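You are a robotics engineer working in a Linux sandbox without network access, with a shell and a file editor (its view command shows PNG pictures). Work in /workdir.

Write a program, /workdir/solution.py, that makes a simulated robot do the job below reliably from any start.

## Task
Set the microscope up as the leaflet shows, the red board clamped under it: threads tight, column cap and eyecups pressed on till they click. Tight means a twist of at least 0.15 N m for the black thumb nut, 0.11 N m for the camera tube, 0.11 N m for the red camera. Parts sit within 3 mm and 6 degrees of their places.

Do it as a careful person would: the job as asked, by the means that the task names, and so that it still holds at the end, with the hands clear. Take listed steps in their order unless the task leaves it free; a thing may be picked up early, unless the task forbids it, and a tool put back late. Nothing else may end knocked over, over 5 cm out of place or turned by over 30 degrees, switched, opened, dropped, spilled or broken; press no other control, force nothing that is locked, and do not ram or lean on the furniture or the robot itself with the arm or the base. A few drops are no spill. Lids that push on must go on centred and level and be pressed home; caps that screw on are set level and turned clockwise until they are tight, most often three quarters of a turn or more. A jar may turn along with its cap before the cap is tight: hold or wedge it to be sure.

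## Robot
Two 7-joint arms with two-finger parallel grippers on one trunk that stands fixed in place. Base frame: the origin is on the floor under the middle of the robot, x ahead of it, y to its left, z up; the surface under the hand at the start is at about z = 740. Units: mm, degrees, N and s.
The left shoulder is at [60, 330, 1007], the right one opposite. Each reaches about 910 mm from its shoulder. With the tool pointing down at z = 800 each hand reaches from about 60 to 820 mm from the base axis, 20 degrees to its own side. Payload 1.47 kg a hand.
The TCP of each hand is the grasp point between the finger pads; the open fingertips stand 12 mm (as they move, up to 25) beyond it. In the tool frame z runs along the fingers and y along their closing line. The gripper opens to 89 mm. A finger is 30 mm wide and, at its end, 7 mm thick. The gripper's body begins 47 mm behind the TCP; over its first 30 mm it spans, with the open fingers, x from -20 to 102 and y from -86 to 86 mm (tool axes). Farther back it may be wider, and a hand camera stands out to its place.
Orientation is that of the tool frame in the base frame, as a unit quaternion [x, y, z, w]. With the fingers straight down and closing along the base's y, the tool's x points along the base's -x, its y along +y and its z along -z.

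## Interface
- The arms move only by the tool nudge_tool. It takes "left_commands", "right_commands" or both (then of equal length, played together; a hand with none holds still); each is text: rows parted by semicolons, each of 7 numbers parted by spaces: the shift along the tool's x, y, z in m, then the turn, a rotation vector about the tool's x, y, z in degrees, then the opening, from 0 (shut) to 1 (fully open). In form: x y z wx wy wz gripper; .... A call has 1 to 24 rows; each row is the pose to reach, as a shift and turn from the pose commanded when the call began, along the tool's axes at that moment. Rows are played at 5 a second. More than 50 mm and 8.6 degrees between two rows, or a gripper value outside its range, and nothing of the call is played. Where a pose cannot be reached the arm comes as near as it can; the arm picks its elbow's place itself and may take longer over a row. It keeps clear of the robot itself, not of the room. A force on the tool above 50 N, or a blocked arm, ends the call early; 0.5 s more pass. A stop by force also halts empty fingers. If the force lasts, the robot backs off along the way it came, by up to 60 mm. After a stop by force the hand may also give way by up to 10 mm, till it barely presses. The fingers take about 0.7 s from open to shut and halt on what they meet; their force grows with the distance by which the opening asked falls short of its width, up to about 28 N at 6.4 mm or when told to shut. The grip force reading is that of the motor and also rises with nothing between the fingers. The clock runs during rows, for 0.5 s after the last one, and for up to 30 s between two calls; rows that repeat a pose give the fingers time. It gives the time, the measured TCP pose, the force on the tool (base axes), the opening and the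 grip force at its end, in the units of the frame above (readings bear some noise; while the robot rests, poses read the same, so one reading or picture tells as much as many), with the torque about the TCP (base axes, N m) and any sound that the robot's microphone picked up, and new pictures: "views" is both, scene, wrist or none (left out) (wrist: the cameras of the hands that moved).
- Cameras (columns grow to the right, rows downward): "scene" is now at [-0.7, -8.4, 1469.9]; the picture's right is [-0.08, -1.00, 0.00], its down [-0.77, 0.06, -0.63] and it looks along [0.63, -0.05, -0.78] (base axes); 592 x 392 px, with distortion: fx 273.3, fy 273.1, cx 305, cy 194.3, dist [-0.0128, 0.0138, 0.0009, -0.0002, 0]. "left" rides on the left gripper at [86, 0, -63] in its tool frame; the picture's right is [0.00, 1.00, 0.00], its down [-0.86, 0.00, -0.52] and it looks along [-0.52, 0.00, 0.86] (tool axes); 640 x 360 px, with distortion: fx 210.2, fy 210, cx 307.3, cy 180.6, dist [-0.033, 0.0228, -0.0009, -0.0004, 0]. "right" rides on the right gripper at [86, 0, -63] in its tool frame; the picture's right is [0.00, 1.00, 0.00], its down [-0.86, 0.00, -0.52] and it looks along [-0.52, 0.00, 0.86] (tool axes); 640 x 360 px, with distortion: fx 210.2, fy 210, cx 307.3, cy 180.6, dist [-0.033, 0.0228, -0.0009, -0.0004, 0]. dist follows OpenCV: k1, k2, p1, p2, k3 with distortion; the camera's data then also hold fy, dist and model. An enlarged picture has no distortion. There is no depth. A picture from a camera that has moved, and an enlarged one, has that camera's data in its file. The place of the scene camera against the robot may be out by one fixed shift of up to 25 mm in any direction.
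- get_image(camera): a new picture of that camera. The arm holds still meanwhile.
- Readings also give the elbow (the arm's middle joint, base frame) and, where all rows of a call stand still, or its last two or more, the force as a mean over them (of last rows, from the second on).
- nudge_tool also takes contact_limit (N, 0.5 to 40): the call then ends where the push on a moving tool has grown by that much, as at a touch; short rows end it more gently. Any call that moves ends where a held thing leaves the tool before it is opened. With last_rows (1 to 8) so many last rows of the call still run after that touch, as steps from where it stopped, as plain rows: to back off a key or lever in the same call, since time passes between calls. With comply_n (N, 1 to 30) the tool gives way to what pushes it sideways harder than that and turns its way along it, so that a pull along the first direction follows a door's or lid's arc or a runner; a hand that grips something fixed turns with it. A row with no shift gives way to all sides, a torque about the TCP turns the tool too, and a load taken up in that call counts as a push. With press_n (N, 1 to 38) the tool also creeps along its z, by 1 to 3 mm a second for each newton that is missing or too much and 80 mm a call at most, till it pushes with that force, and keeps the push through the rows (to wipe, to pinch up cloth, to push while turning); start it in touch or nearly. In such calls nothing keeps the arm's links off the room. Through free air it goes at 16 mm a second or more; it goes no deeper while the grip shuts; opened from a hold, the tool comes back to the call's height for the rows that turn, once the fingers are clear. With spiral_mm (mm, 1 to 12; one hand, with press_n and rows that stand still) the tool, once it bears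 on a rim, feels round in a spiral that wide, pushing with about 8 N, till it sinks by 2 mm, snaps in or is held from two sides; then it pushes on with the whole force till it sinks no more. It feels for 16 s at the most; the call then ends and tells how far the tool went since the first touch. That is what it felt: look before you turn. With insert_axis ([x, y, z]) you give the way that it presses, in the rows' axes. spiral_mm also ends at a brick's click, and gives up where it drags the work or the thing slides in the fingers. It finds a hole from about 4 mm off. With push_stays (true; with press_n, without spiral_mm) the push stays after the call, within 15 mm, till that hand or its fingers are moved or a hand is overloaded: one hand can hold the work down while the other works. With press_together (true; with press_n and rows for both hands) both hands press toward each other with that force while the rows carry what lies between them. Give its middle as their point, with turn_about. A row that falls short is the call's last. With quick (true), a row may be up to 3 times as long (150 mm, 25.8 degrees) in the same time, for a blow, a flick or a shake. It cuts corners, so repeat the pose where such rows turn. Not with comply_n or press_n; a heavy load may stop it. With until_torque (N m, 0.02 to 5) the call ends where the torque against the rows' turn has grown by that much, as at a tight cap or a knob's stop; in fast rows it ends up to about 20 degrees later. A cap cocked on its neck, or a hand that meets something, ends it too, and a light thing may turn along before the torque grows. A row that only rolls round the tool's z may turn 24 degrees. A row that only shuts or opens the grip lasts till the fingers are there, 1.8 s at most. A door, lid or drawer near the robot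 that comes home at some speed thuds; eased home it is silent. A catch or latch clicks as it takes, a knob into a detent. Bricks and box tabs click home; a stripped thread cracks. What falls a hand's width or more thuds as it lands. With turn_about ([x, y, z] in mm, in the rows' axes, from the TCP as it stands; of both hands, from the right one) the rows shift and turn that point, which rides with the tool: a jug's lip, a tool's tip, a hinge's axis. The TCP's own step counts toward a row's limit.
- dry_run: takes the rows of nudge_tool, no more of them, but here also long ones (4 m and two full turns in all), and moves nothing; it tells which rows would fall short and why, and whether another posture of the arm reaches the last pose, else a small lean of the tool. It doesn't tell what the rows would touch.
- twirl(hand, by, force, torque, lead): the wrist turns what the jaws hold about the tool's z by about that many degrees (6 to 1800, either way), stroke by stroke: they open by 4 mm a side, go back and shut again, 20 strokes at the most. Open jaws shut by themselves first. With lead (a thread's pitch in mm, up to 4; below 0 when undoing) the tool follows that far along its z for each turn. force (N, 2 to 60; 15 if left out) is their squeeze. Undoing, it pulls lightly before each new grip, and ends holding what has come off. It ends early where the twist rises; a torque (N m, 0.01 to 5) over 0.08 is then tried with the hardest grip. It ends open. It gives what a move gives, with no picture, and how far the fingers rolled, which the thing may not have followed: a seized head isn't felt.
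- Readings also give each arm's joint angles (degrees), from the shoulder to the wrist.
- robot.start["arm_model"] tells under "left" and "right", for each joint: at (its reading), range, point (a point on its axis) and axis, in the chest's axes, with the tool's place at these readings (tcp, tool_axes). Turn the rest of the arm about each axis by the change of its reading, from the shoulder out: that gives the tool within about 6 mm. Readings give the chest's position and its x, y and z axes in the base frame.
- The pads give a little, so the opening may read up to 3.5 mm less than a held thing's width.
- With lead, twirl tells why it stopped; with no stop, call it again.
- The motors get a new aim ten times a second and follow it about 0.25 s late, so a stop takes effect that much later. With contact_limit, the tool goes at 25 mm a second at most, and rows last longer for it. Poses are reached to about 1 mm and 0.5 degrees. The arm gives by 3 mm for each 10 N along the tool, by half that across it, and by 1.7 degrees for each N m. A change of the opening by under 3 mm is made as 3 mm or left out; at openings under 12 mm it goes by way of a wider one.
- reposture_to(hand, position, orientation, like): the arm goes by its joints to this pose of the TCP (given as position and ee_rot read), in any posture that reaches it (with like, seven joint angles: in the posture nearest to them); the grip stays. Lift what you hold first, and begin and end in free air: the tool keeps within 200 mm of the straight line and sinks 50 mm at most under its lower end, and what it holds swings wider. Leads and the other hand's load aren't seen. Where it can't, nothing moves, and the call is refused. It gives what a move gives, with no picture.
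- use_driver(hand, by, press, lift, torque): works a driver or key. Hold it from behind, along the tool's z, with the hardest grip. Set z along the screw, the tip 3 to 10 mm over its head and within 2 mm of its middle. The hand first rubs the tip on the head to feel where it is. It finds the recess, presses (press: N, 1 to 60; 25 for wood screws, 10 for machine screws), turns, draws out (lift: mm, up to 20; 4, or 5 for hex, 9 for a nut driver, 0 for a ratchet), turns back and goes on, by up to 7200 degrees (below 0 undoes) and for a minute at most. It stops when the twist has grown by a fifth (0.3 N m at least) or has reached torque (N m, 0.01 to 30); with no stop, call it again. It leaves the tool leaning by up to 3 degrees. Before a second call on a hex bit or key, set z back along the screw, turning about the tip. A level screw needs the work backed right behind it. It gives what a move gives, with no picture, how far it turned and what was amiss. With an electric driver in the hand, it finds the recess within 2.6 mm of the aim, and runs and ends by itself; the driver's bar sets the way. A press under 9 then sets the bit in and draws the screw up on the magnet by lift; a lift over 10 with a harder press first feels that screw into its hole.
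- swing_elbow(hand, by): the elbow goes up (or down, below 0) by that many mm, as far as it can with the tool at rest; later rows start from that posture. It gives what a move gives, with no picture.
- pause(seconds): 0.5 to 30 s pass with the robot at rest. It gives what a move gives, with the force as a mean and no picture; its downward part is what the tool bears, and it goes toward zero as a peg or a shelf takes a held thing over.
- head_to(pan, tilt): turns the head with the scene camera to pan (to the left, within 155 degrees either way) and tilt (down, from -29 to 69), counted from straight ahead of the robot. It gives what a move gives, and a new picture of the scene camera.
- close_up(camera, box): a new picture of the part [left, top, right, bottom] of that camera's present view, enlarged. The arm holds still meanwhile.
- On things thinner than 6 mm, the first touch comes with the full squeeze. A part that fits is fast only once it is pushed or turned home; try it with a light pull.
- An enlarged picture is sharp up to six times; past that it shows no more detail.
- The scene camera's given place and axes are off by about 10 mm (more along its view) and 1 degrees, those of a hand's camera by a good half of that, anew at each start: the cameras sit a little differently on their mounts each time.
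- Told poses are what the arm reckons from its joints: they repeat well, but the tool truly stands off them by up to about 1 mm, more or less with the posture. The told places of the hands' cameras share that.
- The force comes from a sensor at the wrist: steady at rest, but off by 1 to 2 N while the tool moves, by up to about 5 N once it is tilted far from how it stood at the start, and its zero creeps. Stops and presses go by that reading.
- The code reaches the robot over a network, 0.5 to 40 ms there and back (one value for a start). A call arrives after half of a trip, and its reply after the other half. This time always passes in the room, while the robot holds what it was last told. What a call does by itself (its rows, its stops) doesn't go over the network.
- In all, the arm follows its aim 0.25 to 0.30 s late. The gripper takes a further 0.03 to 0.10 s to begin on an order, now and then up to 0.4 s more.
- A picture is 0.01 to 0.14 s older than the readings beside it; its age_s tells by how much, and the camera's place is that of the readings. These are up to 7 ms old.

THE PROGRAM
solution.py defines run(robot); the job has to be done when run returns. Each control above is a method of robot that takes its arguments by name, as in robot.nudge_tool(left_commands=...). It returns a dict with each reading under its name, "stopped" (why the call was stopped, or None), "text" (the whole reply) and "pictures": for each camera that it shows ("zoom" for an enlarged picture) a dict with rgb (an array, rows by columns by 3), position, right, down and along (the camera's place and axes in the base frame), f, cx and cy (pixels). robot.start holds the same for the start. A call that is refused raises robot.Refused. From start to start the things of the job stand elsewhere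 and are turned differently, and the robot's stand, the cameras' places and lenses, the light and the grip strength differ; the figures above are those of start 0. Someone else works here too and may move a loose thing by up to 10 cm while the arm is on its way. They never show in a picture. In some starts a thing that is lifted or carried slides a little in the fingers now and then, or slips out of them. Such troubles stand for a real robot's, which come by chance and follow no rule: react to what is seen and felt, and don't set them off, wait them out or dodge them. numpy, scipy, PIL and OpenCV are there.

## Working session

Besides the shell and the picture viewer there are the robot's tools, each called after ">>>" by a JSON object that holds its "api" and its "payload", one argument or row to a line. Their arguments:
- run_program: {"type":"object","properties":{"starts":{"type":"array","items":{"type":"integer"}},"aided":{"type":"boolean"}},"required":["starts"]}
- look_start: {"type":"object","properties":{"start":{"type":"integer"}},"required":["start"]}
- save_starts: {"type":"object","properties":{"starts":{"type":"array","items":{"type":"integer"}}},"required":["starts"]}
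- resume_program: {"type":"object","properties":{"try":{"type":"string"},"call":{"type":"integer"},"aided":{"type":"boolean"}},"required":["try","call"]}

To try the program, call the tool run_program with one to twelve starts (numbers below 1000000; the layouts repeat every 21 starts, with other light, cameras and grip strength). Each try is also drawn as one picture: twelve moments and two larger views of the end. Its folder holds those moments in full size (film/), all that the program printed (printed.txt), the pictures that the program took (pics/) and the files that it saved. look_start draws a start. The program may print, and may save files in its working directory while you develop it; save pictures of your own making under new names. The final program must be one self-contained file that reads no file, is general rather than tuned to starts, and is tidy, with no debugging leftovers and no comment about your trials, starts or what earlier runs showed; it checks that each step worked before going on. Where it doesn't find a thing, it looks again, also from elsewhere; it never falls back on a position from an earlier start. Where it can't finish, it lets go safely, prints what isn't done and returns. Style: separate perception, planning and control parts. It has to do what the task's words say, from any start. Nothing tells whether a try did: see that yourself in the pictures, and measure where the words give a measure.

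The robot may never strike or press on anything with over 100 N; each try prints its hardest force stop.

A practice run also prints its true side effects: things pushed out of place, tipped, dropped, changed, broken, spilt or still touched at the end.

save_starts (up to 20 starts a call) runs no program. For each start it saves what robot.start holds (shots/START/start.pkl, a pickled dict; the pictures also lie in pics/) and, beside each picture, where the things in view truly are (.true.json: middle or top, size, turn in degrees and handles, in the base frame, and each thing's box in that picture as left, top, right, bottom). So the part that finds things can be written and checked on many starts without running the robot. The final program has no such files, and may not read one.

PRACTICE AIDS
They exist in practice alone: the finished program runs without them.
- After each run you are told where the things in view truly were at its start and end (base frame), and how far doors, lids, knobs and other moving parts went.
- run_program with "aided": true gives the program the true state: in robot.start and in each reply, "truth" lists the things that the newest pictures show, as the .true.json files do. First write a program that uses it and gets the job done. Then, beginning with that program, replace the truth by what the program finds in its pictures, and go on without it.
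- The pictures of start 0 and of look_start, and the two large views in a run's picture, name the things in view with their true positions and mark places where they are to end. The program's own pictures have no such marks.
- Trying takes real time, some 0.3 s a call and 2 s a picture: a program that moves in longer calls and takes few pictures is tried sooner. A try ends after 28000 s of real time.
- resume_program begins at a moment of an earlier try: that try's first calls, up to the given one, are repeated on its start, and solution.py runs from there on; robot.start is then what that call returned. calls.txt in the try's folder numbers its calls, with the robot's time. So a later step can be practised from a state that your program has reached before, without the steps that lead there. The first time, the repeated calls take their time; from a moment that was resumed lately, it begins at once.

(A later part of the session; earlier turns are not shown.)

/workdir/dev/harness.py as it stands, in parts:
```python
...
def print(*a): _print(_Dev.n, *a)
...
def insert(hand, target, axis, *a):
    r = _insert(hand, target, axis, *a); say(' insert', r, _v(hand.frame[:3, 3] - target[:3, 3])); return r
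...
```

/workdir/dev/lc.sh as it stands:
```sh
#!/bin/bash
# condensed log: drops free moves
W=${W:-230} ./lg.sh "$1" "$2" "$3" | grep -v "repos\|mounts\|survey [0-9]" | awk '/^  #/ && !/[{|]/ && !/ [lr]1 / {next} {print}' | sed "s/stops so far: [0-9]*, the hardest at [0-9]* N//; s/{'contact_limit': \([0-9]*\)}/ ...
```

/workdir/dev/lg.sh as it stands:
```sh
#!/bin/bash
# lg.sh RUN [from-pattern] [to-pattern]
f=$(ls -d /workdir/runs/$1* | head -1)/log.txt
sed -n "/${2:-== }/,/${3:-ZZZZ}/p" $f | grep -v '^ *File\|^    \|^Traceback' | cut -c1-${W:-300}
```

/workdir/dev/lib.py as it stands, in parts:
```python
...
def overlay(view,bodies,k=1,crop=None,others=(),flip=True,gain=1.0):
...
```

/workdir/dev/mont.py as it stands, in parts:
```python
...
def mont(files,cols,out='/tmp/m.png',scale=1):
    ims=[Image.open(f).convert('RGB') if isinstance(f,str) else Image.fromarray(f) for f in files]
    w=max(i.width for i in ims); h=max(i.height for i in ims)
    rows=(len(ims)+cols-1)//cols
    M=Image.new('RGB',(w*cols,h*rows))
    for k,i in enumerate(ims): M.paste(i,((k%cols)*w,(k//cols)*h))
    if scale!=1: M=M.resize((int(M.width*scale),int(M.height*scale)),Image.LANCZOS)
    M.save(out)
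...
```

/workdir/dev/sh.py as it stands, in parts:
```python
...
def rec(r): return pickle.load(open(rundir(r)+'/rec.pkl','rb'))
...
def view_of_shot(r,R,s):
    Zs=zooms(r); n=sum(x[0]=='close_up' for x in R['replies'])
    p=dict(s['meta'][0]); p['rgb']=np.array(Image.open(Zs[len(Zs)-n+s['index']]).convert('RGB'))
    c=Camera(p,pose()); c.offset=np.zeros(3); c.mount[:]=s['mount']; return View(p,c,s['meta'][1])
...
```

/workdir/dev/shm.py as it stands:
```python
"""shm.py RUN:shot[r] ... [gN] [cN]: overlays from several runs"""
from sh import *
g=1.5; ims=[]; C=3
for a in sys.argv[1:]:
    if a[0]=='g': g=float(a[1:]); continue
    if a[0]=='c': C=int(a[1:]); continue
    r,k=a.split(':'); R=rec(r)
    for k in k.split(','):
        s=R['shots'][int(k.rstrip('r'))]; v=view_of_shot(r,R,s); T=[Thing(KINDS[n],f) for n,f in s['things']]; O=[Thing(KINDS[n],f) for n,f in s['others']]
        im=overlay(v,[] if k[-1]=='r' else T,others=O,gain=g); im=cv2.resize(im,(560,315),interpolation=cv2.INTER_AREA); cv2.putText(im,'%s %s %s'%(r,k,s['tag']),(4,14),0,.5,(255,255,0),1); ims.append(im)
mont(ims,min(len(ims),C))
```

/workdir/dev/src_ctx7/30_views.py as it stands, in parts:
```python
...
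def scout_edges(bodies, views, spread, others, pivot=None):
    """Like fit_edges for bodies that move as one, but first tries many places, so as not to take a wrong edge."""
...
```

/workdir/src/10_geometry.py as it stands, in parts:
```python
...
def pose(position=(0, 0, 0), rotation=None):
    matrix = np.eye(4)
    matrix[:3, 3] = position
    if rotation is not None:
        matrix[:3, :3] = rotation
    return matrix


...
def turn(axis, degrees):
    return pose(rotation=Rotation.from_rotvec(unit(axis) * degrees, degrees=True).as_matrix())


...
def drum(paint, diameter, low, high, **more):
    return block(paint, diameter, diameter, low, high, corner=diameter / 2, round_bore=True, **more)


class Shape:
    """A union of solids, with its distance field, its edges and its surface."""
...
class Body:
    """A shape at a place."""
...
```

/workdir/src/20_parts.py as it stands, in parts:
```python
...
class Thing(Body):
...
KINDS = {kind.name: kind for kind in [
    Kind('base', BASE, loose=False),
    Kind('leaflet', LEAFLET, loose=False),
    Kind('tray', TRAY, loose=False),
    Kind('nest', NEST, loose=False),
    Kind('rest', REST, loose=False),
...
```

```bash
cd /workdir/dev; grep TRUTH ../runs/020_start3/log.txt | sed -n '4,7p'; ./lc.sh 020_start3 "== left nut" "== sleeve"; python3 -c "
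import json
T=json.load(open('/workdir/shots/0/pics/000_scene.true.json'))
T=T['things'] if isinstance(T,dict) else T
for t in T: print(t)
" | cut -c1-330
```

```text
 TRUTH holder 602,-90,777 y90 t0; board 602,-90,776 y-90 t0; clamp 601,-47,780 y89 t0; clamp 601,-134,780 y-90 t0
 TRUTH holder 602,-89,777 y90 t0; board 602,-89,776 y-91 t0; clamp 602,-46,780 y87 t1; clamp 603,-133,780 y-96 t0; nut 602,-45,791 y119 t0
 TRUTH holder 602,-90,777 y90 t0; board 602,-90,776 y-91 t0; clamp 602,-47,780 y87 t1; clamp 603,-133,780 y-96 t1; nut 602,-134,791 y129 t0; nut 602,-46,791 y119 t0
 TRUTH holder 602,-90,777 y90 t0; board 603,-90,776 y-91 t0; clamp 602,-47,780 y87 t1; clamp 603,-133,780 y-96 t1; sleeve 699,-89,825 y180 t0; nut 602,-134,791 y129 t0; nut 602,-46,791 y119 t0
== left nut  call 126  real 631s
 plan 49.2s nut right w24 g14/1.2 (776,-150,740 l15 r152 o38)>(601,-45,783 l15 r112 o31)
 refit nut True (774.5 -150.0 746.5) tilt 0.0 d (-2.0 0.6 -0.0) a0.0 q(0.85 0.82) s50
 refit nut True (775.0 -150.6 746.5) tilt 0.0 d (0.6 -0.6 0.0) a0.0 q(0.58 0.63) s51
  #131 t243 r1 p(770.0 -154.5 804.5) F(0.4 -0.2 0.0) T(0.03 0.07 0.03) w38.0 g0  
  #132 t246 r12 p(776.0 -149.8 771.5) F(0.3 -0.3 -0.1) T(0.05 0.04 0.03) w38.0 g0 c6 
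  #133 t247 r1 p(776.0 -149.8 771.5) F(0.4 -0.3 0.0) T(0.05 0.05 0.03) w23.9 g28  
  #134 t249 r9 p(777.1 -148.8 812.0) F(0.3 -0.1 -0.3) T(0.03 0.03 0.02) w23.9 g28 c18 
 held True (-0.9 -0.0 0.5 0.0 1.6 0.0) q(0.53) s52
 stand True base (601.9 -90.0 740.0 -0.0 0.0 0.1) q(0.65) s54
 placed holder (0.3 0.1 0.2 -0.2 -1.2 0.4) q(0.67) s55
  #139 t263 r14 p(601.1 -43.8 821.7) F(0.7 -0.5 0.6) T(0.06 0.02 0.01) w23.9 g28 c5 row9 TOUCH
 lower left 5.5
 insert True (0.7 0.6 5.5)
 screw 0.231 idle (0.02 0.01) calls 139-252 strokes 24 angle 51 went (1.5 0.9 -6.0) twists 0 0 0 2 -2 0 1 1 -2 -1 -0 1 -2 0 2 -1 -3 -2 -2 -2 5 0 -0 1 2 5 -7 6 8 6 11 9 9 12 15 10 12 14 14 16 24 19 23 F (1 1 0) (1 1 0) (0 -0 0) (0 
  #253 t470 r1 p(604.6 -42.8 816.1) F(0.3 -0.2 0.4) T(0.03 0.06 0.02) w30.4 g0  
 TRUTH holder 602,-89,777 y90 t0; board 602,-89,776 y-91 t0; clamp 602,-46,780 y87 t1; clamp 603,-133,780 y-96 t0; nut 602,-45,791 y119 t0
== right nut  call 257  real 1018s
 plan 9.2s nut right w24 g7/0.9 (748,-421,740 l8 r185 o38)>(601,-134,783 l6 r18 o31)
 refit nut True (747.1 -420.5 746.5) tilt 0.0 d (-1.5 0.9 0.0) a0.0 q(0.68 0.67) s56
 refit nut True (747.3 -420.9 746.5) tilt 0.0 d (0.2 -0.4 0.0) a0.0 q(0.64 0.70) s57
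  #262 t492 r1 p(746.9 -420.8 804.6) F(0.5 0.0 -0.4) T(0.00 0.08 0.00) w38.4 g0  
  #263 t495 r12 p(752.6 -422.1 771.1) F(0.2 -0.2 -0.2) T(0.03 0.03 0.01) w38.4 g0 c6 
  #264 t496 r1 p(752.7 -422.0 771.2) F(0.6 -0.1 0.5) T(0.02 0.06 0.01) w23.9 g28  
  #265 t498 r8 p(751.4 -422.4 811.1) F(0.4 0.2 -0.2) T(-0.03 0.05 -0.01) w23.9 g28 c18 
 held True (-0.5 -0.0 0.4 -0.0 1.5 0.0) q(0.72) s58
 stand True base (602.4 -89.4 740.0 -0.0 0.0 -0.0) q(0.45) s60
 placed holder (0.3 0.6 0.2 -1.0 0.4 -0.1) q(0.47) s61
  #271 t512 r14 p(596.3 -132.9 821.3) F(1.0 -0.1 0.6) T(0.00 0.08 -0.02) w23.9 g28 c5 row9 TOUCH
 lower left 5.4
 insert True (0.4 -0.5 5.4)
 screw 0.239 idle (0.01 0.01) calls 271-395 strokes 24 angle 72 went (-1.4 0.3 -6.0) twists -0 -1 3 2 2 -2 3 1 1 3 1 1 0 -0 3 -3 3 -1 -3 -2 -0 -6 9 10 11 11 12 11 15 16 17 19 19 22 28 20 21 19 20 17 19 17 17 15 12 17 21 21 25 24 F
  #396 t719 r1 p(599.2 -128.4 815.0) F(0.8 -0.1 -0.2) T(0.01 0.11 0.02) w30.8 g0  
 TRUTH holder 602,-90,777 y90 t0; board 602,-90,776 y-91 t0; clamp 602,-47,780 y87 t1; clamp 603,-133,780 y-96 t1; nut 602,-134,791 y129 t0; nut 602,-46,791 y119 t0
== sleeve  call 400  real 1407s
{'name': 'blue board holder', 'centre': [656.0, -306.0, 757.0], 'size': [128.0, 52.0, 35.0], 'yaw': -91.0, 'tilt': 0, 'foot_top_z': [740.0, 775.0], 'box': [347, 171, 386, 185]}
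{'name': 'red logic board', 'centre': [552.0, -295.0, 755.0], 'size': [62.0, 34.0, 4.0], 'yaw': -90.0, 'tilt': 0, 'foot_top_z': [753.0, 757.0], 'box': [361, 195, 380, 204]}
{'name': 'toe clamp', 'centre': [552.0, -375.0, 757.0], 'size': [34.0, 16.0, 8.0], 'yaw': -90.0, 'tilt': 0, 'foot_top_z': [753.0, 761.0], 'box': [388, 194, 399, 200]}
{'name': 'toe clamp', 'centre': [552.0, -442.0, 757.0], 'size': [34.0, 16.0, 8.0], 'yaw': -90.0, 'tilt': 0, 'foot_top_z': [753.0, 761.0], 'box': [408, 194, 419, 199]}
{'name': 'height sleeve', 'centre': [465.0, 262.0, 795.0], 'size': [38.0, 38.0, 110.0], 'yaw': 3.0, 'tilt': 0, 'foot_top_z': [740.0, 850.0], 'box': [177, 208, 204, 242]}
{'name': 'focus arm', 'centre': [771.0, 369.0, 774.0], 'size': [82.0, 160.0, 60.0], 'yaw': 81.0, 'tilt': 5, 'foot_top_z': [738.0, 810.0], 'box': [161, 153, 194, 183]}
{'name': 'zoom body', 'centre': [820.0, 143.0, 794.0], 'size': [64.0, 78.0, 108.0], 'yaw': -128.0, 'tilt': 0, 'foot_top_z': [740.0, 848.0], 'box': [228, 129, 249, 160]}
{'name': 'binocular head', 'centre': [458.0, 147.0, 785.0], 'size': [98.0, 99.0, 90.0], 'yaw': 8.0, 'tilt': 35, 'foot_top_z': [720.0, 850.0], 'box': [213, 209, 250, 243]}
{'name': 'eyepiece', 'centre': [463.0, 372.0, 764.0], 'size': [29.0, 29.0, 48.0], 'yaw': 115.0, 'tilt': 0, 'foot_top_z': [740.0, 788.0], 'box': [148, 227, 163, 242]}
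{'name': 'eyepiece', 'centre': [453.0, -24.0, 764.0], 'size': [29.0, 29.0, 48.0], 'yaw': 3.0, 'tilt': 0, 'foot_top_z': [740.0, 788.0], 'box': [285, 221, 296, 236]}
{'name': 'spot lamp', 'centre': [700.0, -414.0, 787.0], 'size': [49.0, 24.0, 93.0], 'yaw': -12.0, 'tilt': 0, 'foot_top_z': [740.0, 833.0], 'box': [388, 148, 400, 174]}
{'name': 'spot lamp', 'centre': [781.0, -247.0, 787.0], 'size': [49.0, 24.0, 93.0], 'yaw': -15.0, 'tilt': 0, 'foot_top_z': [740.0, 833.0]}
{'name': 'black thumb nut', 'centre': [814.0, -65.0, 746.0], 'size': [24.0, 24.0, 13.0], 'yaw': -76.0, 'tilt': 0, 'foot_top_z': [740.0, 753.0], 'box': [293, 150, 299, 155]}
{'name': 'black thumb nut', 'centre': [498.0, -590.0, 746.0], 'size': [24.0, 24.0, 13.0], 'yaw': 148.0, 'tilt': 0, 'foot_top_z': [740.0, 753.0], 'box': [457, 204, 466, 211]}
{'name': 'column cap', 'centre': [426.0, -233.0, 748.0], 'size': [34.0, 34.0, 16.0], 'yaw': -29.0, 'tilt': 0, 'foot_top_z': [740.0, 756.0], 'box': [352, 227, 367, 242]}
{'name': 'rubber eyecup', 'centre': [578.0, -616.0, 747.0], 'size': [36.0, 36.0, 14.0], 'yaw': 32.0, 'tilt': 0, 'foot_top_z': [740.0, 754.0], 'box': [453, 184, 465, 194]}
```

```bash
cd /workdir/runs; for f in 01[5-9]*/log.txt 020*/log.txt; do grep -B4 'TROUBLE it slipped' $f | grep -v '^--' | sed "s/^/${f:0:11} /" | cut -c1-210; done | grep -v "refit\|plan\|stand\|placed" | head -70
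```

```text
020_start10   #72 t160 nudge r12 p(654.6 -274.0 767.0) F(-0.2 -0.2 0.1) T(0.03 -0.01 0.00) w66.1 g0 {'contact_limit': 6} 
020_start10   #73 t162 nudge r1 p(654.5 -274.0 767.1) F(-0.8 0.3 0.1) T(-0.16 -0.05 -0.03) w52.1 g28  
020_start10   #74 t164 nudge r8 p(655.2 -273.9 807.2) F(-0.2 0.0 -2.3) T(0.03 0.00 0.00) w52.1 g28 {'contact_limit': 18} 
020_start10   #75 t167 nudge r16 p(648.6 -261.7 915.2) F(-0.3 -0.6 0.1) T(0.07 -0.04 0.01) w0.0 g22  heard: thud | stopped in row 5 (right hand): the held thing left the tool; the commanded pose is now the meas
020_start10  !! TROUBLE it slipped out of the fingers
020_start10   #494 t901 nudge l12 p(754.0 152.6 847.9) F(-0.7 -0.4 0.6) T(0.04 0.01 0.04) w52.1 g0 {'contact_limit': 6} 
020_start10   #495 t902 nudge l1 p(753.9 152.6 848.0) F(-0.7 -0.2 0.7) T(0.01 0.04 0.03) w38.1 g28  
020_start10   #496 t905 nudge l9 p(754.9 152.6 888.6) F(-0.5 -0.1 -0.5) T(0.00 0.02 0.01) w38.1 g28 {'contact_limit': 18} 
020_start10   #497 t907 nudge l15 p(754.5 152.5 985.4) F(-0.5 0.0 0.5) T(-0.01 0.02 0.01) w0.0 g22  stopped in row 4 (left hand): the held thing left the tool; the commanded pose is now the measured one
020_start10  !! TROUBLE it slipped out of the fingers
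020_start10   #685 t1307 nudge l12 p(684.0 150.1 854.3) F(0.1 -0.1 0.1) T(0.01 0.04 0.02) w59.5 g0 {'contact_limit': 6} 
020_start10   #686 t1308 nudge l1 p(683.8 149.7 854.4) F(0.1 -0.6 0.3) T(0.04 0.05 0.01) w45.8 g28  
020_start10   #687 t1311 nudge l8 p(684.3 149.3 893.7) F(0.1 -0.1 -4.0) T(0.01 0.06 0.01) w45.8 g27 {'contact_limit': 18} 
020_start10   #688 t1312 nudge l14 p(683.3 149.4 984.3) F(0.1 -0.1 0.0) T(0.00 0.04 0.02) w0.0 g22  stopped in row 4 (left hand): the held thing left the tool; the commanded pose is now the measured one
020_start10  !! TROUBLE it slipped out of the fingerssed: -e expression #1, char 17: unknown option to 's'
sed: -e expression #1, char 17: unknown option to 's'
sed: -e expression #1, char 17: unknown option to 's'
sed: -e expression #1, char 17: unknown option to 's'
sed: -e expression #1, char 17: unknown option to 's'
sed: -e expression #1, char 17: unknown option to 's'
sed: -e expression #1, char 17: unknown option to 's'
sed: -e expression #1, char 17: unknown option to 's'
sed: -e expression #1, char 17: unknown option to 's'
sed: -e expression #1, char 17: unknown option to 's'
sed: -e expression #1, char 17: unknown option to 's'
sed: -e expression #1, char 17: unknown option to 's'
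sed: -e expression #1, char 17: unknown option to 's'
sed: -e expression #1, char 17: unknown option to 's'
sed: -e expression #1, char 17: unknown option to 's'
sed: -e expression #1, char 17: unknown option to 's'
sed: -e expression #1, char 17: unknown option to 's'
sed: -e expression #1, char 17: unknown option to 's'
sed: -e expression #1, char 17: unknown option to 's'
sed: -e expression #1, char 17: unknown option to 's'
sed: -e expression #1, char 17: unknown option to 's'
sed: -e expression #1, char 17: unknown option to 's'
sed: -e expression #1, char 17: unknown option to 's'
sed: -e expression #1, char 17: unknown option to 's'
sed: -e expression #1, char 17: unknown option to 's'
sed: -e expression #1, char 17: unknown option to 's'
sed: -e expression #1, char 17: unknown option to 's'
```

```bash
cd /workdir/runs; for f in 01[0-9]*/log.txt 020*/log.txt; do grep -B3 'TROUBLE it slipped' $f 2>/dev/null| grep -v '^--' | sed "s|^|${f%%/*} |" | cut -c1-200; done | grep -v "refit\|plan\|stand\|placed\|start10" | sed 's/the commanded pose.*//; s/T([^)]*)//' | head -60
```

```text
017_start8   #302 t546 nudge l1 p(492.9 56.5 791.8) F(0.0 0.0 0.0)  w29.3 g28  
017_start8   #303 t547 nudge l4 p(492.8 56.3 831.1) F(-0.2 0.0 -1.0)  w29.3 g28  
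017_start8   #304 t551 nudge l17 p(472.1 45.8 1101.8) F(0.0 0.5 0.1)  w0.0 g22  heard: thud | stopped in row 11 (left hand): the held thing left the tool; 
017_start8  !! TROUBLE it slipped out of the fingers
017_start8   #528 t948 nudge r1 p(466.2 -114.4 772.6) F(-0.4 -0.2 0.4)  w29.3 g28  
017_start8   #529 t950 nudge r4 p(465.1 -113.2 812.1) F(-0.6 -0.4 -0.4)  w29.3 g28  
017_start8   #530 t954 nudge r24 p(470.9 -118.5 955.7) F(-0.3 -0.4 0.2)  w0.0 g20  heard: thud | stopped in row 10 (right hand): the held thing left the tool; 
017_start8  !! TROUBLE it slipped out of the fingers
018_start0   #510 t1083 nudge l1 p(807.2 151.5 853.7) F(-0.2 1.0 4.1)  w46.0 g28  
018_start0   #511 t1086 nudge l8 p(807.1 151.2 893.3) F(-0.6 1.2 -2.5)  w46.0 g28 {'contact_limit': 18} 
018_start0   #512 t1088 nudge l19 p(736.5 109.7 1028.3) F(-0.4 1.7 1.4)  w0.0 g18  heard: thud, thud | stopped in row 8 (left hand): the held thing left the tool; 
018_start0  !! TROUBLE it slipped out of the fingers
018_start8   #61 t117 nudge r1 p(564.3 -237.8 776.0) F(0.2 -0.1 0.2)  w33.9 g27  
018_start8   #62 t119 nudge r8 p(563.7 -237.8 815.3) F(-0.1 -0.3 -0.2)  w33.9 g28 {'contact_limit': 18} 
018_start8   #63 t122 nudge r12 p(557.6 -106.0 902.1) F(0.2 -0.1 0.1)  w0.0 g20  heard: thud | stopped in row 8 (right hand): the held thing left the tool; 
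018_start8  !! TROUBLE it slipped out of the fingers
020_start0   #295 t576 nudge r1 p(498.2 -590.8 770.4) F(0.1 -0.2 -0.2)  w23.9 g28  
020_start0   #296 t578 nudge r8 p(497.7 -590.4 810.7) F(0.3 -0.1 -0.6)  w23.9 g28 {'contact_limit': 18} 
020_start0   #297 t584 nudge r24 p(525.3 -388.4 921.6) F(-0.2 0.0 -0.1)  w0.0 g22  heard: thud | stopped in row 19 (right hand): the held thing left the tool; 
020_start0  !! TROUBLE it slipped out of the fingers
020_start0   #338 t674 nudge r1 p(522.1 -413.9 776.1) F(0.3 -0.4 -0.3)  w23.9 g28  
020_start0   #339 t676 nudge r9 p(522.0 -413.4 817.0) F(0.2 -0.2 -0.7)  w23.9 g28 {'contact_limit': 18} 
020_start0   #340 t679 nudge r19 p(532.1 -337.4 925.7) F(0.2 -0.2 -0.8)  w0.0 g23  heard: thud | stopped in row 8 (right hand): the held thing left the tool; 
020_start0  !! TROUBLE it slipped out of the fingers
020_start0   #631 t1315 nudge l1 p(806.9 151.9 853.3) F(-2.2 1.2 4.5)  w46.0 g28  
020_start0   #632 t1318 nudge l9 p(806.8 151.2 892.4) F(-1.0 0.8 -2.2)  w46.0 g28 {'contact_limit': 18} 
020_start0   #633 t1321 nudge l19 p(724.3 100.7 1034.5) F(-0.9 1.0 2.0)  w0.0 g22  heard: thud | stopped in row 8 (left hand): the held thing left the tool; 
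020_start0  !! TROUBLE it slipped out of the fingers
020_start0   #752 t1597 nudge l1 p(654.2 227.9 790.2) F(-1.0 1.8 2.5)  w64.9 g28  
020_start0   #753 t1600 nudge l9 p(653.2 228.2 831.4) F(-0.9 2.0 -1.1)  w64.9 g28 {'contact_limit': 18} 
020_start0   #754 t1604 nudge l24 p(602.5 168.4 956.2) F(-0.9 1.0 1.3)  w0.0 g22  stopped in row 12 (left hand): the held thing left the tool; 
020_start0  !! TROUBLE it slipped out of the fingers
020_start6   #278 t500 nudge r1 p(524.9 -468.2 776.9) F(0.1 0.9 0.1)  w23.6 g28  
020_start6   #279 t502 nudge r8 p(524.2 -467.5 816.3) F(0.1 0.5 0.0)  w23.6 g28 {'contact_limit': 18} 
020_start6   #280 t505 nudge r24 p(530.3 -394.4 925.7) F(-0.1 0.4 -0.3)  w0.0 g20  heard: thud | stopped in row 9 (right hand): the held thing left the tool; 
020_start6  !! TROUBLE it slipped out of the fingers
```

```bash
cd /workdir/dev; ./lc.sh 020_start11 "== right nut" "survey" | head -30; cat rr.py; python3 rr.py 020_start11 277 282
```

```text
== right nut  call 264  real 949s
 plan 10.5s nut right w24 g7/0.9 (431,-236,741 l14 r17 o38)>(601,16,784 l7 r60 o31)
 refit nut True (433.0 -237.1 746.5) tilt 0.0 d (0.8 0.3 -1.0) a7.3 q(0.56 0.70 0.68) s56
 refit nut True (433.5 -237.9 746.5) tilt 0.0 d (0.6 -0.8 0.0) a0.0 q(0.59 0.67) s57
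  #270 t488 r12 p(429.4 -237.0 771.0) F(-1.1 1.3 0.0) T(-0.19 -0.16 0.03) w38.1 g0 c6 
  #271 t489 r1 p(429.4 -237.0 771.1) F(-1.0 1.2 0.2) T(-0.18 -0.16 0.02) w24.0 g28  
  #272 t491 r9 p(428.7 -237.2 811.5) F(-1.1 1.3 -0.2) T(-0.21 -0.15 0.03) w24.0 g28 c18 
 held True (-0.7 0.0 0.5 0.0 2.2 0.0) q(0.72) s58
 stand True base (601.7 60.2 739.9 -0.0 0.0 0.1) q(0.49) s60
 placed holder (-0.1 -0.1 -0.0 -0.4 0.1 -0.8) q(0.51) s61
  #277 t500 r14 p(598.0 19.4 822.3) F(-0.5 1.0 -2.9) T(-0.29 -0.16 0.02) w24.0 g28 c5 row8 TOUCH
 lower left 6.2
 insert True (0.6 -0.5 6.2)
 !! TROUBLE it is no longer on its thread
 screw None idle (0.01 -0.02) calls 277-281 strokes 1 angle 0 went (0.0 -0.0 -0.2) twists 0 0 0 F (1 0 0) (1 0 0)
  #282 t508 r1 p(598.7 19.8 824.7) F(-0.9 1.5 0.1) T(-0.23 -0.13 0.02) w10.0 g0  
  #283 t511 r5 p(602.3 17.7 874.3) F(-0.9 1.2 0.0) T(-0.19 -0.14 0.01) w10.0 g0 c15 
 stand True base (601.2 60.7 739.8 0.0 -0.0 -0.0) q(0.37 0.37 0.38) s71
"""rr.py RUN from to: raw replies"""
import sys,glob,pickle,numpy as np
R=pickle.load(open(glob.glob('/workdir/runs/%s'%sys.argv[1])[0]+'/rec.pkl','rb')); n0=R['resumed']['n'] if R['resumed'] else 0
for n in range(int(sys.argv[2]),int(sys.argv[3])+1):
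    name,k,r=R['replies'][n-1-n0]
    if isinstance(r,str): print(n,'REFUSED',r); continue
    h=k.get('hand') or ('left' if 'left_commands' in k else 'right' if 'right_commands' in k else None)
    if not h: continue
    ex=[l for l in r['text'].split('\n') if l and not l.startswith(('left_','right_','time','chest','head pan')) and 'joints allow' not in l]
    print(n,h[0],k.get(h+'_commands','').count(';')+1,r[h+'_position'],'F',r[h+'_wrist_force'],'T',r[h+'_ft_torque'],'w',r[h+'_grip_width'],{a:b for a,b in k.items() if 'commands' not in a and a not in('hand','position','orientation','like','insert_axis')} or '',' | '.join(ex)[:150])
277 r 14 [598.0, 19.4, 822.3] F [-0.5, 1.0, -2.9] T [-0.29, -0.16, 0.02] w 24.0 {'contact_limit': 5} stopped in row 8 (right hand): the force on the tool changed by as much as was asked; the commanded pose now lies on the row's line, as far along as t
278 r 11 [604.4, 21.7, 824.4] F [-0.8, 1.3, 0.2] T [-0.22, -0.15, -0.02] w 24.0 {'until_torque': 0.15} 
279 r 1 [604.3, 21.7, 824.4] F [-0.9, 1.2, 0.0] T [-0.18, -0.14, -0.02] w 30.8  
280 r 11 [598.3, 19.5, 824.3] F [-0.9, 1.5, 0.8] T [-0.23, -0.15, 0.02] w 30.8  
281 r 1 [598.5, 19.5, 823.6] F [-0.9, 1.5, 0.1] T [-0.22, -0.15, 0.02] w 0.0  
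282 r 1 [598.7, 19.8, 824.7] F [-0.9, 1.5, 0.1] T [-0.23, -0.13, 0.02] w 10.0  
```

```bash
cd /workdir/dev; ./lc.sh 020_start5 "== right nut" "ZZZ" | grep -v "^  #.* c18\|^  #.* c6\|  r1 p\| l1 p" | cut -c1-260 | head -90
```

```text
== right nut  call 301  real 1122s
 plan 26.6s nut right w24 g7/5.6 (442,-359,740 l8 r-8 o38)>(465,75,740 l7 r32 o38)
 refit nut True (441.9 -358.5 746.5) tilt 0.0 d (-0.5 0.7 0.0) a0.0 q(0.51 0.37 0.45 0.42 0.39 0.39 0.40 0.51 0.41) s78
 refit nut True (441.8 -358.5 746.5) tilt 0.0 d (-0.1 -0.1 -0.0) a0.0 q(0.42 0.43 0.38 0.38 0.39 0.37 0.41 0.40 0.41) s79
  #308 t602 r1 p(430.4 -359.1 769.7) F(0.2 -0.2 0.3) T(0.04 0.04 0.00) w23.7 g28  
 held True (-1.4 -0.1 0.4 0.0 -0.7 0.0) q(0.37 0.42 0.34 0.15 0.16 0.07 0.08 0.08) s80
  #313 t616 r14 p(452.7 71.5 769.6) F(0.1 -0.3 0.5) T(0.05 0.02 0.01) w23.7 g28 c5 row14 TOUCH
 lower left -0.3
  #314 t617 r1 p(452.7 71.5 769.6) F(0.1 -0.3 0.2) T(0.05 0.02 0.01) w38.4 g0  
 plan 20.2s nut left w24 g0/0.3 (465,75,740 l0 r47 o38)>(601,16,783 l0 r135 o31)
 refit nut True (463.8 71.9 746.5) tilt 0.0 d (-1.2 -3.1 -0.0) a0.0 q(0.50 0.49) s81
 refit nut True (463.8 73.7 746.5) tilt 0.0 d (0.0 1.8 0.0) a0.0 q(0.26 0.24 0.32 0.32 0.29 0.27 0.34 0.41 0.44) s82
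 held True (2.1 0.1 -2.3 -0.0 -4.0 -0.0) q(0.26 0.33 0.28 0.26 0.24 0.07 0.11 0.16) s83
 stand True base (602.1 59.6 739.9 -0.0 -0.0 0.1) q(0.53) s85
 placed holder (-0.2 -0.2 -0.1 -0.1 0.5 -0.2) q(0.46) s86
  #330 t653 l14 p(601.9 19.1 825.6) F(0.8 -0.6 0.7) T(0.06 0.11 0.02) w23.2 g28 c5 row5 TOUCH
 lower left 13.8
  #332 t671 l3 p(605.8 23.8 823.0) F(-2.6 0.0 10.6) T(0.05 0.14 0.00) w23.2 g28 {'press_n': 10, 'spiral_mm': 4} the left tool went since the first touch: [4.0, 4.9, -2.4]
  #337 t692 l3 p(608.0 23.9 821.6) F(0.4 -0.8 9.3) T(0.04 0.10 0.02) w23.2 g28 {'press_n': 10, 'spiral_mm': 4} the left tool went since the first touch: [2.5, -0.2, -1.4]
  #342 t714 l3 p(611.1 22.2 819.2) F(-0.2 1.8 7.6) T(0.09 0.15 -0.01) w23.2 g28 {'press_n': 10, 'spiral_mm': 4} the left tool went since the first touch: [2.9, -1.5, -2.5]
 insert True (9.3 3.6 7.4)
 !! TROUBLE it is no longer on its thread
 screw None idle (0.02 0.02) calls 344-348 strokes 1 angle 0 went (-0.0 0.0 -0.2) twists 0 0 0 F (-4 -8 6) (-4 -8 6)
  #350 t729 l5 p(608.6 27.3 867.3) F(-0.1 -0.3 0.2) T(0.04 0.02 0.01) w14.7 g0 c15 
 stand True base (602.4 59.0 739.8 -0.0 0.0 0.1) q(0.49) s98
 plan 43.4s nut None
 plan 38.1s nut None
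 plan 49.8s nut None
 plan 86.0s nut None
 refit nut True (655.3 19.3 759.3) tilt 0.0 d (0.8 2.9 0.5) a0.0 q(0.57 0.56) s111
 plan 125.3s nut None
 plan 89.9s nut None
 plan 84.8s nut None
 plan 85.2s nut None
 !! TROUBLE it is not found, or no hand can take it
 stand True base (602.8 59.2 739.9 -0.0 0.0 -0.1) q(0.45) s123
 plan 50.8s nut left w24 g7/0.6 (654,16,760 l8 r207 o38)>(602,15,783 l8 r132 o31)
 refit nut True (654.2 15.9 766.5) tilt 0.0 d (-0.1 -0.3 -0.0) a0.0 q(0.63 0.53) s136
 refit nut True (654.2 17.0 766.5) tilt 0.0 d (0.1 1.1 -0.0) a0.0 q(0.54 0.43 0.43 0.33 0.44 0.32 0.35 0.34 0.49) s137
 held True (-1.1 -0.1 3.6 0.0 -0.4 -0.0) q(0.33 0.45 0.39 0.50 0.33 0.30 0.13 0.12) s138
 stand True base (602.6 60.4 739.9 -0.0 0.0 -0.0) q(0.46) s140
 placed holder (-0.4 0.3 -0.6 0.3 0.7 0.3) q(0.29) s141
  #425 t916 l14 p(602.4 18.8 820.6) F(-0.6 -1.0 0.9) T(0.10 -0.15 0.03) w23.9 g28 c5 row14 TOUCH
 lower left 1.3
 insert True (0.1 -0.4 1.2)
 !! TROUBLE it is no longer on its thread
 screw None idle (0.06 0.03) calls 425-527 strokes 24 angle 0 went (0.4 0.5 -4.5) twists 0 0 0 3 0 2 0 1 1 -2 -0 0 3 3 -1 3 -2 -1 3 -2 -2 -1 2 -2 2 -9 10 13 19 5 10 15 F (-1 -0 -0) (-3 -1 2) (0 -0 -0) (1 -0 0) (-3 2 6)
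  #529 t1112 l5 p(601.0 25.6 865.4) F(-1.2 -0.3 0.1) T(0.04 -0.14 0.06) w23.7 g0 c15 
 stand True base (602.6 60.1 740.0 0.0 0.0 0.2) q(0.46) s151
 plan 23.8s nut left w24 g0/0.3 (602,15,783 l0 r119 o38)>(602,16,783 l1 r120 o31)
 refit nut True (603.3 14.6 788.5) tilt 0.0 d (0.8 -0.9 -1.7) a0.5 q(0.58 0.56) s162
 refit nut True (602.4 14.8 787.3) tilt 0.0 d (-0.9 0.3 -1.2) a0.0 q(0.43 0.42 0.46 0.28 0.34 0.41 0.36 0.26 0.53) s163
 held True (-0.2 -0.1 0.5 0.0 -0.4 0.0) q(0.28 0.32 0.27 0.26 0.23 0.15 0.19 0.12) s164
 stand True base (602.1 60.2 739.9 0.0 0.0 -0.0) q(0.35 0.35 0.35) s166
 placed holder (0.2 0.8 -24.1 -0.2 0.2 -0.2) q(0.01) s167
  #574 t1217 l14 p(603.0 7.9 867.0) F(-0.8 -0.4 -2.8) T(-0.06 -0.09 0.04) w23.7 g28 c5 
 lower left -25.4
 insert True (-0.1 -0.3 -9.9)
 !! TROUBLE it is no longer on its thread
 screw None idle (0.11 0.11) calls 574-579 strokes 1 angle 0 went (0.0 -0.0 0.0) twists 0 0 0 F (-1 -0 2) (-1 -0 2)
 !! TROUBLE a move was refused: -1.50409 is not a number from -1.5 to 1.5
 !! TROUBLE a move was refused: row 1 steps farther than a row can; nothing moved
 TRUTH holder 615,29,786 y42 t13; board 615,29,785 y-138 t13; clamp 647,59,786 y45 t12; clamp 583,0,792 y37 t13; nut 581,2,802 y55 t167; nut 646,61,797 y-78 t13
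```

```bash
cd /workdir/dev; python3 rr.py 020_start5 424 431; echo; python3 rr.py 020_start5 511 529; python3 shm.py 020_start5:137,138,138r,162,163,164 g1.8
```

```text
424 l 2 [602.5, 19.0, 836.0] F [-0.6, -0.7, 0.6] T [0.11, -0.05, 0.04] w 23.9  
425 l 14 [602.4, 18.8, 820.6] F [-0.6, -1.0, 0.9] T [0.1, -0.15, 0.03] w 23.9 {'contact_limit': 5} stopped in row 14 (left hand): the force on the tool changed by as much as was asked; the commanded pose now lies on the row's line, as far along as t
426 l 11 [605.7, 17.2, 820.6] F [-1.7, -1.0, 0.0] T [0.0, -0.07, 0.05] w 23.9 {'until_torque': 0.15} 
427 l 1 [606.6, 17.3, 820.2] F [-0.6, -0.4, 0.5] T [0.05, -0.07, 0.03] w 30.8  
428 l 11 [603.0, 19.2, 820.2] F [-0.5, -0.4, -0.3] T [0.05, -0.05, 0.03] w 30.8  
429 l 1 [602.6, 19.0, 820.3] F [-1.9, -1.4, 0.3] T [0.08, 0.0, 0.03] w 23.9  
430 l 11 [605.6, 17.3, 819.4] F [-3.3, -1.0, 1.3] T [0.26, 0.02, 0.05] w 23.9 {'until_torque': 0.1} 
431 l 1 [606.3, 17.0, 820.1] F [-0.9, -0.2, 0.4] T [0.02, -0.11, 0.03] w 30.8  

511 l 1 [605.2, 16.4, 815.8] F [-0.9, -0.5, 0.1] T [0.07, -0.11, 0.02] w 31.5  
512 l 11 [601.5, 18.6, 815.9] F [-1.0, -0.5, 0.0] T [0.07, -0.12, 0.06] w 31.5  
513 l 1 [601.6, 18.2, 815.8] F [-1.2, 0.1, 0.0] T [0.1, -0.06, 0.05] w 23.2  
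514 l 11 [604.6, 16.6, 815.6] F [-0.3, -0.6, 0.4] T [0.27, -0.03, 0.05] w 23.2 {'until_torque': 0.1} 
515 l 1 [605.5, 16.9, 815.6] F [-1.0, -0.6, -0.3] T [0.08, -0.11, 0.02] w 31.3  
516 l 11 [601.9, 18.0, 816.5] F [-1.0, -0.6, 0.3] T [0.09, -0.12, 0.05] w 31.3  
517 l 1 [602.0, 18.0, 816.5] F [-1.0, -0.5, 0.3] T [0.08, -0.13, 0.05] w 22.8  
518 l 11 [604.4, 17.1, 816.3] F [-0.6, -0.2, 0.3] T [0.02, -0.1, -0.06] w 22.8 {'until_torque': 0.1} stopped in row 10 (left hand): the torque grew by the amount asked; the commanded pose is now the measured one
519 l 1 [604.5, 17.1, 816.4] F [-4.0, 0.5, 1.2] T [0.16, 0.0, 0.12] w 22.8  
520 l 1 [604.7, 17.0, 816.5] F [-4.2, -0.2, 1.4] T [0.06, -0.07, 0.15] w 22.8  
521 l 1 [604.8, 16.8, 816.5] F [-4.3, 0.2, 1.1] T [0.14, 0.05, 0.21] w 22.8  
522 l 1 [605.1, 16.7, 816.9] F [-4.9, 0.3, 3.5] T [0.19, 0.03, 0.07] w 22.1  
523 l 1 [606.0, 17.3, 819.3] F [-2.3, 0.6, 5.1] T [0.1, -0.04, 0.12] w 14.7  
524 l 1 [606.4, 17.1, 819.3] F [-4.4, 1.7, 6.0] T [0.05, -0.01, 0.16] w 14.7  
525 l 1 [606.4, 17.1, 819.3] F [-1.1, -0.3, 0.2] T [0.04, -0.13, 0.03] w 30.8  
526 l 11 [602.1, 18.9, 816.3] F [-0.9, -0.1, 0.0] T [0.02, -0.12, 0.05] w 30.8  
527 l 1 [602.2, 17.9, 819.4] F [-3.4, 0.6, 4.7] T [0.09, -0.15, 0.06] w 14.7  
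528 l 1 [602.2, 18.0, 819.3] F [-0.7, -0.3, 0.0] T [0.04, -0.08, 0.05] w 23.7  
529 l 5 [601.0, 25.6, 865.4] F [-1.2, -0.3, 0.1] T [0.04, -0.14, 0.06] w 23.7 {'contact_limit': 15} 
```

View /tmp/m.png

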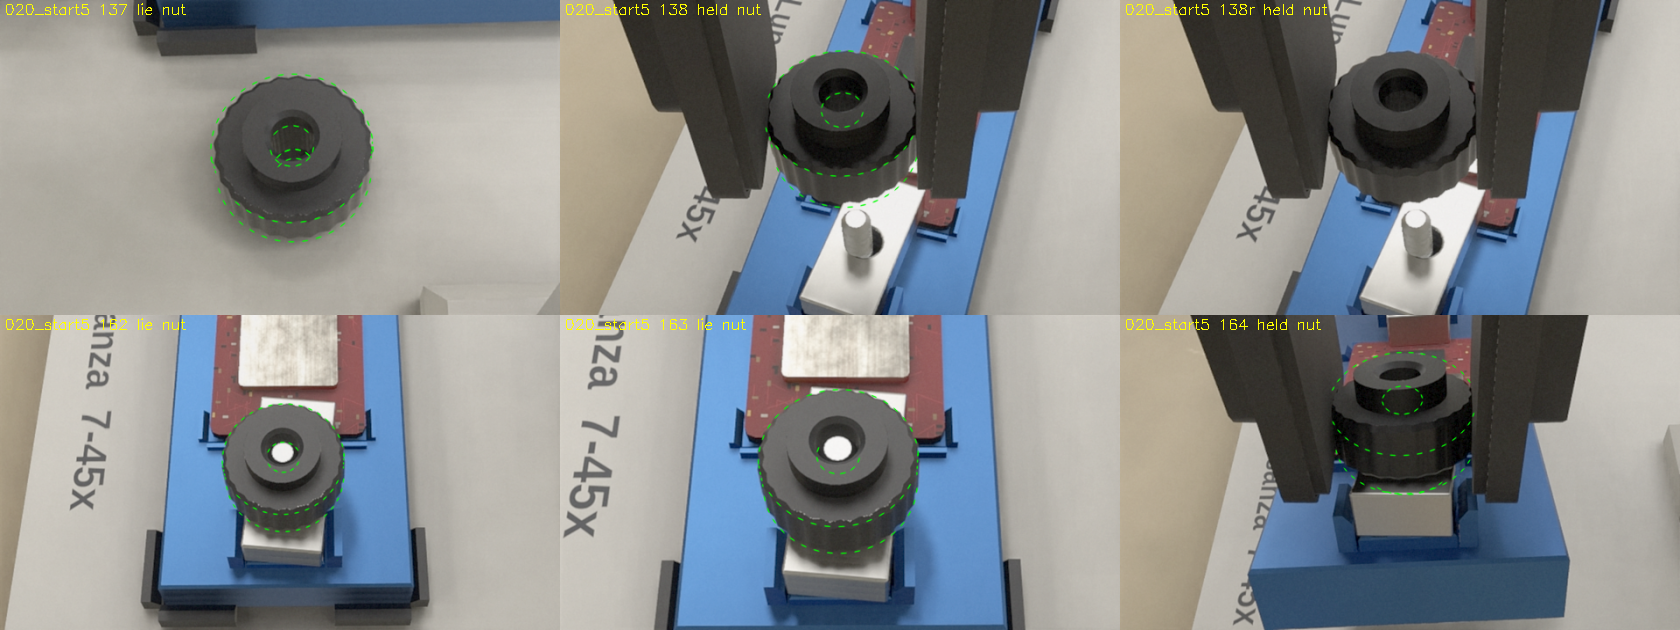

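```bash
cd /workdir/dev; export OMP_NUM_THREADS=1 OPENBLAS_NUM_THREADS=1; cat > /tmp/n1.py <<'E'
import sys; sys.path.insert(0,'/workdir/dev')
from sh import *
r='020_start5'; R=rec(r); ims=[]
def flipped(k,f): return f@pose(k.shape.centre)@turn(X,180)@pose(-k.shape.centre)
for i in (136,137,163):
    s=R['shots'][i]; v=view_of_shot(r,R,s); O=[Thing(KINDS[n],f) for n,f in s['others']]; best=None
    for d in (13,14,15,16,17):
      for h in (3,4,5):
        sh=Shape([drum('dark', d, 0, h, bore=3.2), drum('dark', 24, h, 13, bore=3.2, fillet=0.8)], spacing=2)
        b=Body(sh,flipped(KINDS['nut'],s['things'][0][1])); q=scout_edges([b],[v],np.array([2,2,2,.1,.1,.1]),O)
        print(i,d,h,'%.2f'%q,b.centre,end=' | ')
        if best is None or q>best[0]: best=(q,b)
      print()
    ims.append(overlay(v,[best[1]],k=2,crop=500,gain=2))
for r,i in (('020_start3',51),('020_start3',57),('020_start11',57)):
    R=rec(r); s=R['shots'][i]; v=view_of_shot(r,R,s); ims.append(overlay(v,[Thing(KINDS[n],f) for n,f in s['things']],k=2,crop=500,gain=2))
mont(ims,3)
E
python3 /tmp/n1.py
```

```text
136 13 3 0.46 [653.25  16.01 765.54] | 136 13 4 0.46 [653.22  16.02 766.29] | 136 13 5 0.45 [653.3   16.04 767.14] | 
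136 14 3 0.47 [653.27  16.01 765.59] | 136 14 4 0.47 [653.24  16.01 766.36] | 136 14 5 0.45 [653.32  16.03 767.21] | 
136 15 3 0.48 [653.28  16.02 765.65] | 136 15 4 0.49 [653.27  16.06 766.4 ] | 136 15 5 0.47 [653.32  16.05 767.15] | 
136 16 3 0.51 [653.24  16.01 765.44] | 136 16 4 0.49 [653.29  16.06 766.37] | 136 16 5 0.49 [653.4   16.06 767.32] | 
136 17 3 0.45 [653.21  15.98 765.47] | 136 17 4 0.47 [653.14  15.99 766.13] | 136 17 5 0.46 [653.19  16.01 766.93] | 
137 13 3 0.51 [653.06  17.04 766.3 ] | 137 13 4 0.58 [652.68  17.06 766.52] | 137 13 5 0.56 [652.81  17.04 767.51] | 
137 14 3 0.53 [653.04  17.04 766.29] | 137 14 4 0.59 [652.7   17.07 766.54] | 137 14 5 0.57 [652.83  17.05 767.57] | 
137 15 3 0.51 [653.06  17.04 766.33] | 137 15 4 0.56 [652.68  17.05 766.52] | 137 15 5 0.57 [652.79  17.06 767.46] | 
137 16 3 0.54 [653.07  17.05 766.27] | 137 16 4 0.57 [652.7   17.06 766.52] | 137 16 5 0.55 [652.82  17.04 767.51] | 
137 17 3 0.53 [652.85  17.01 765.99] | 137 17 4 0.57 [652.7   17.04 766.55] | 137 17 5 0.56 [652.84  17.04 767.52] | 
163 13 3 0.40 [602.32  15.59 789.05] | 163 13 4 0.45 [602.35  15.6  789.84] | 163 13 5 0.37 [602.34  15.48 790.42] | 
163 14 3 0.41 [602.33  15.56 789.1 ] | 163 14 4 0.45 [602.36  15.56 789.9 ] | 163 14 5 0.39 [602.36  15.42 790.57] | 
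163 15 3 0.44 [602.35  15.47 789.21] | 163 15 4 0.46 [602.35  15.58 789.86] | 163 15 5 0.40 [602.36  15.43 790.56] | 
163 16 3 0.43 [602.33  15.46 789.13] | 163 16 4 0.45 [602.35  15.63 789.77] | 163 16 5 0.39 [602.35  15.43 790.58] | 
163 17 3 0.44 [602.33  15.48 789.14] | 163 17 4 0.46 [602.35  15.5  790.01] | 163 17 5 0.43 [602.36  15.27 790.94] | 
```

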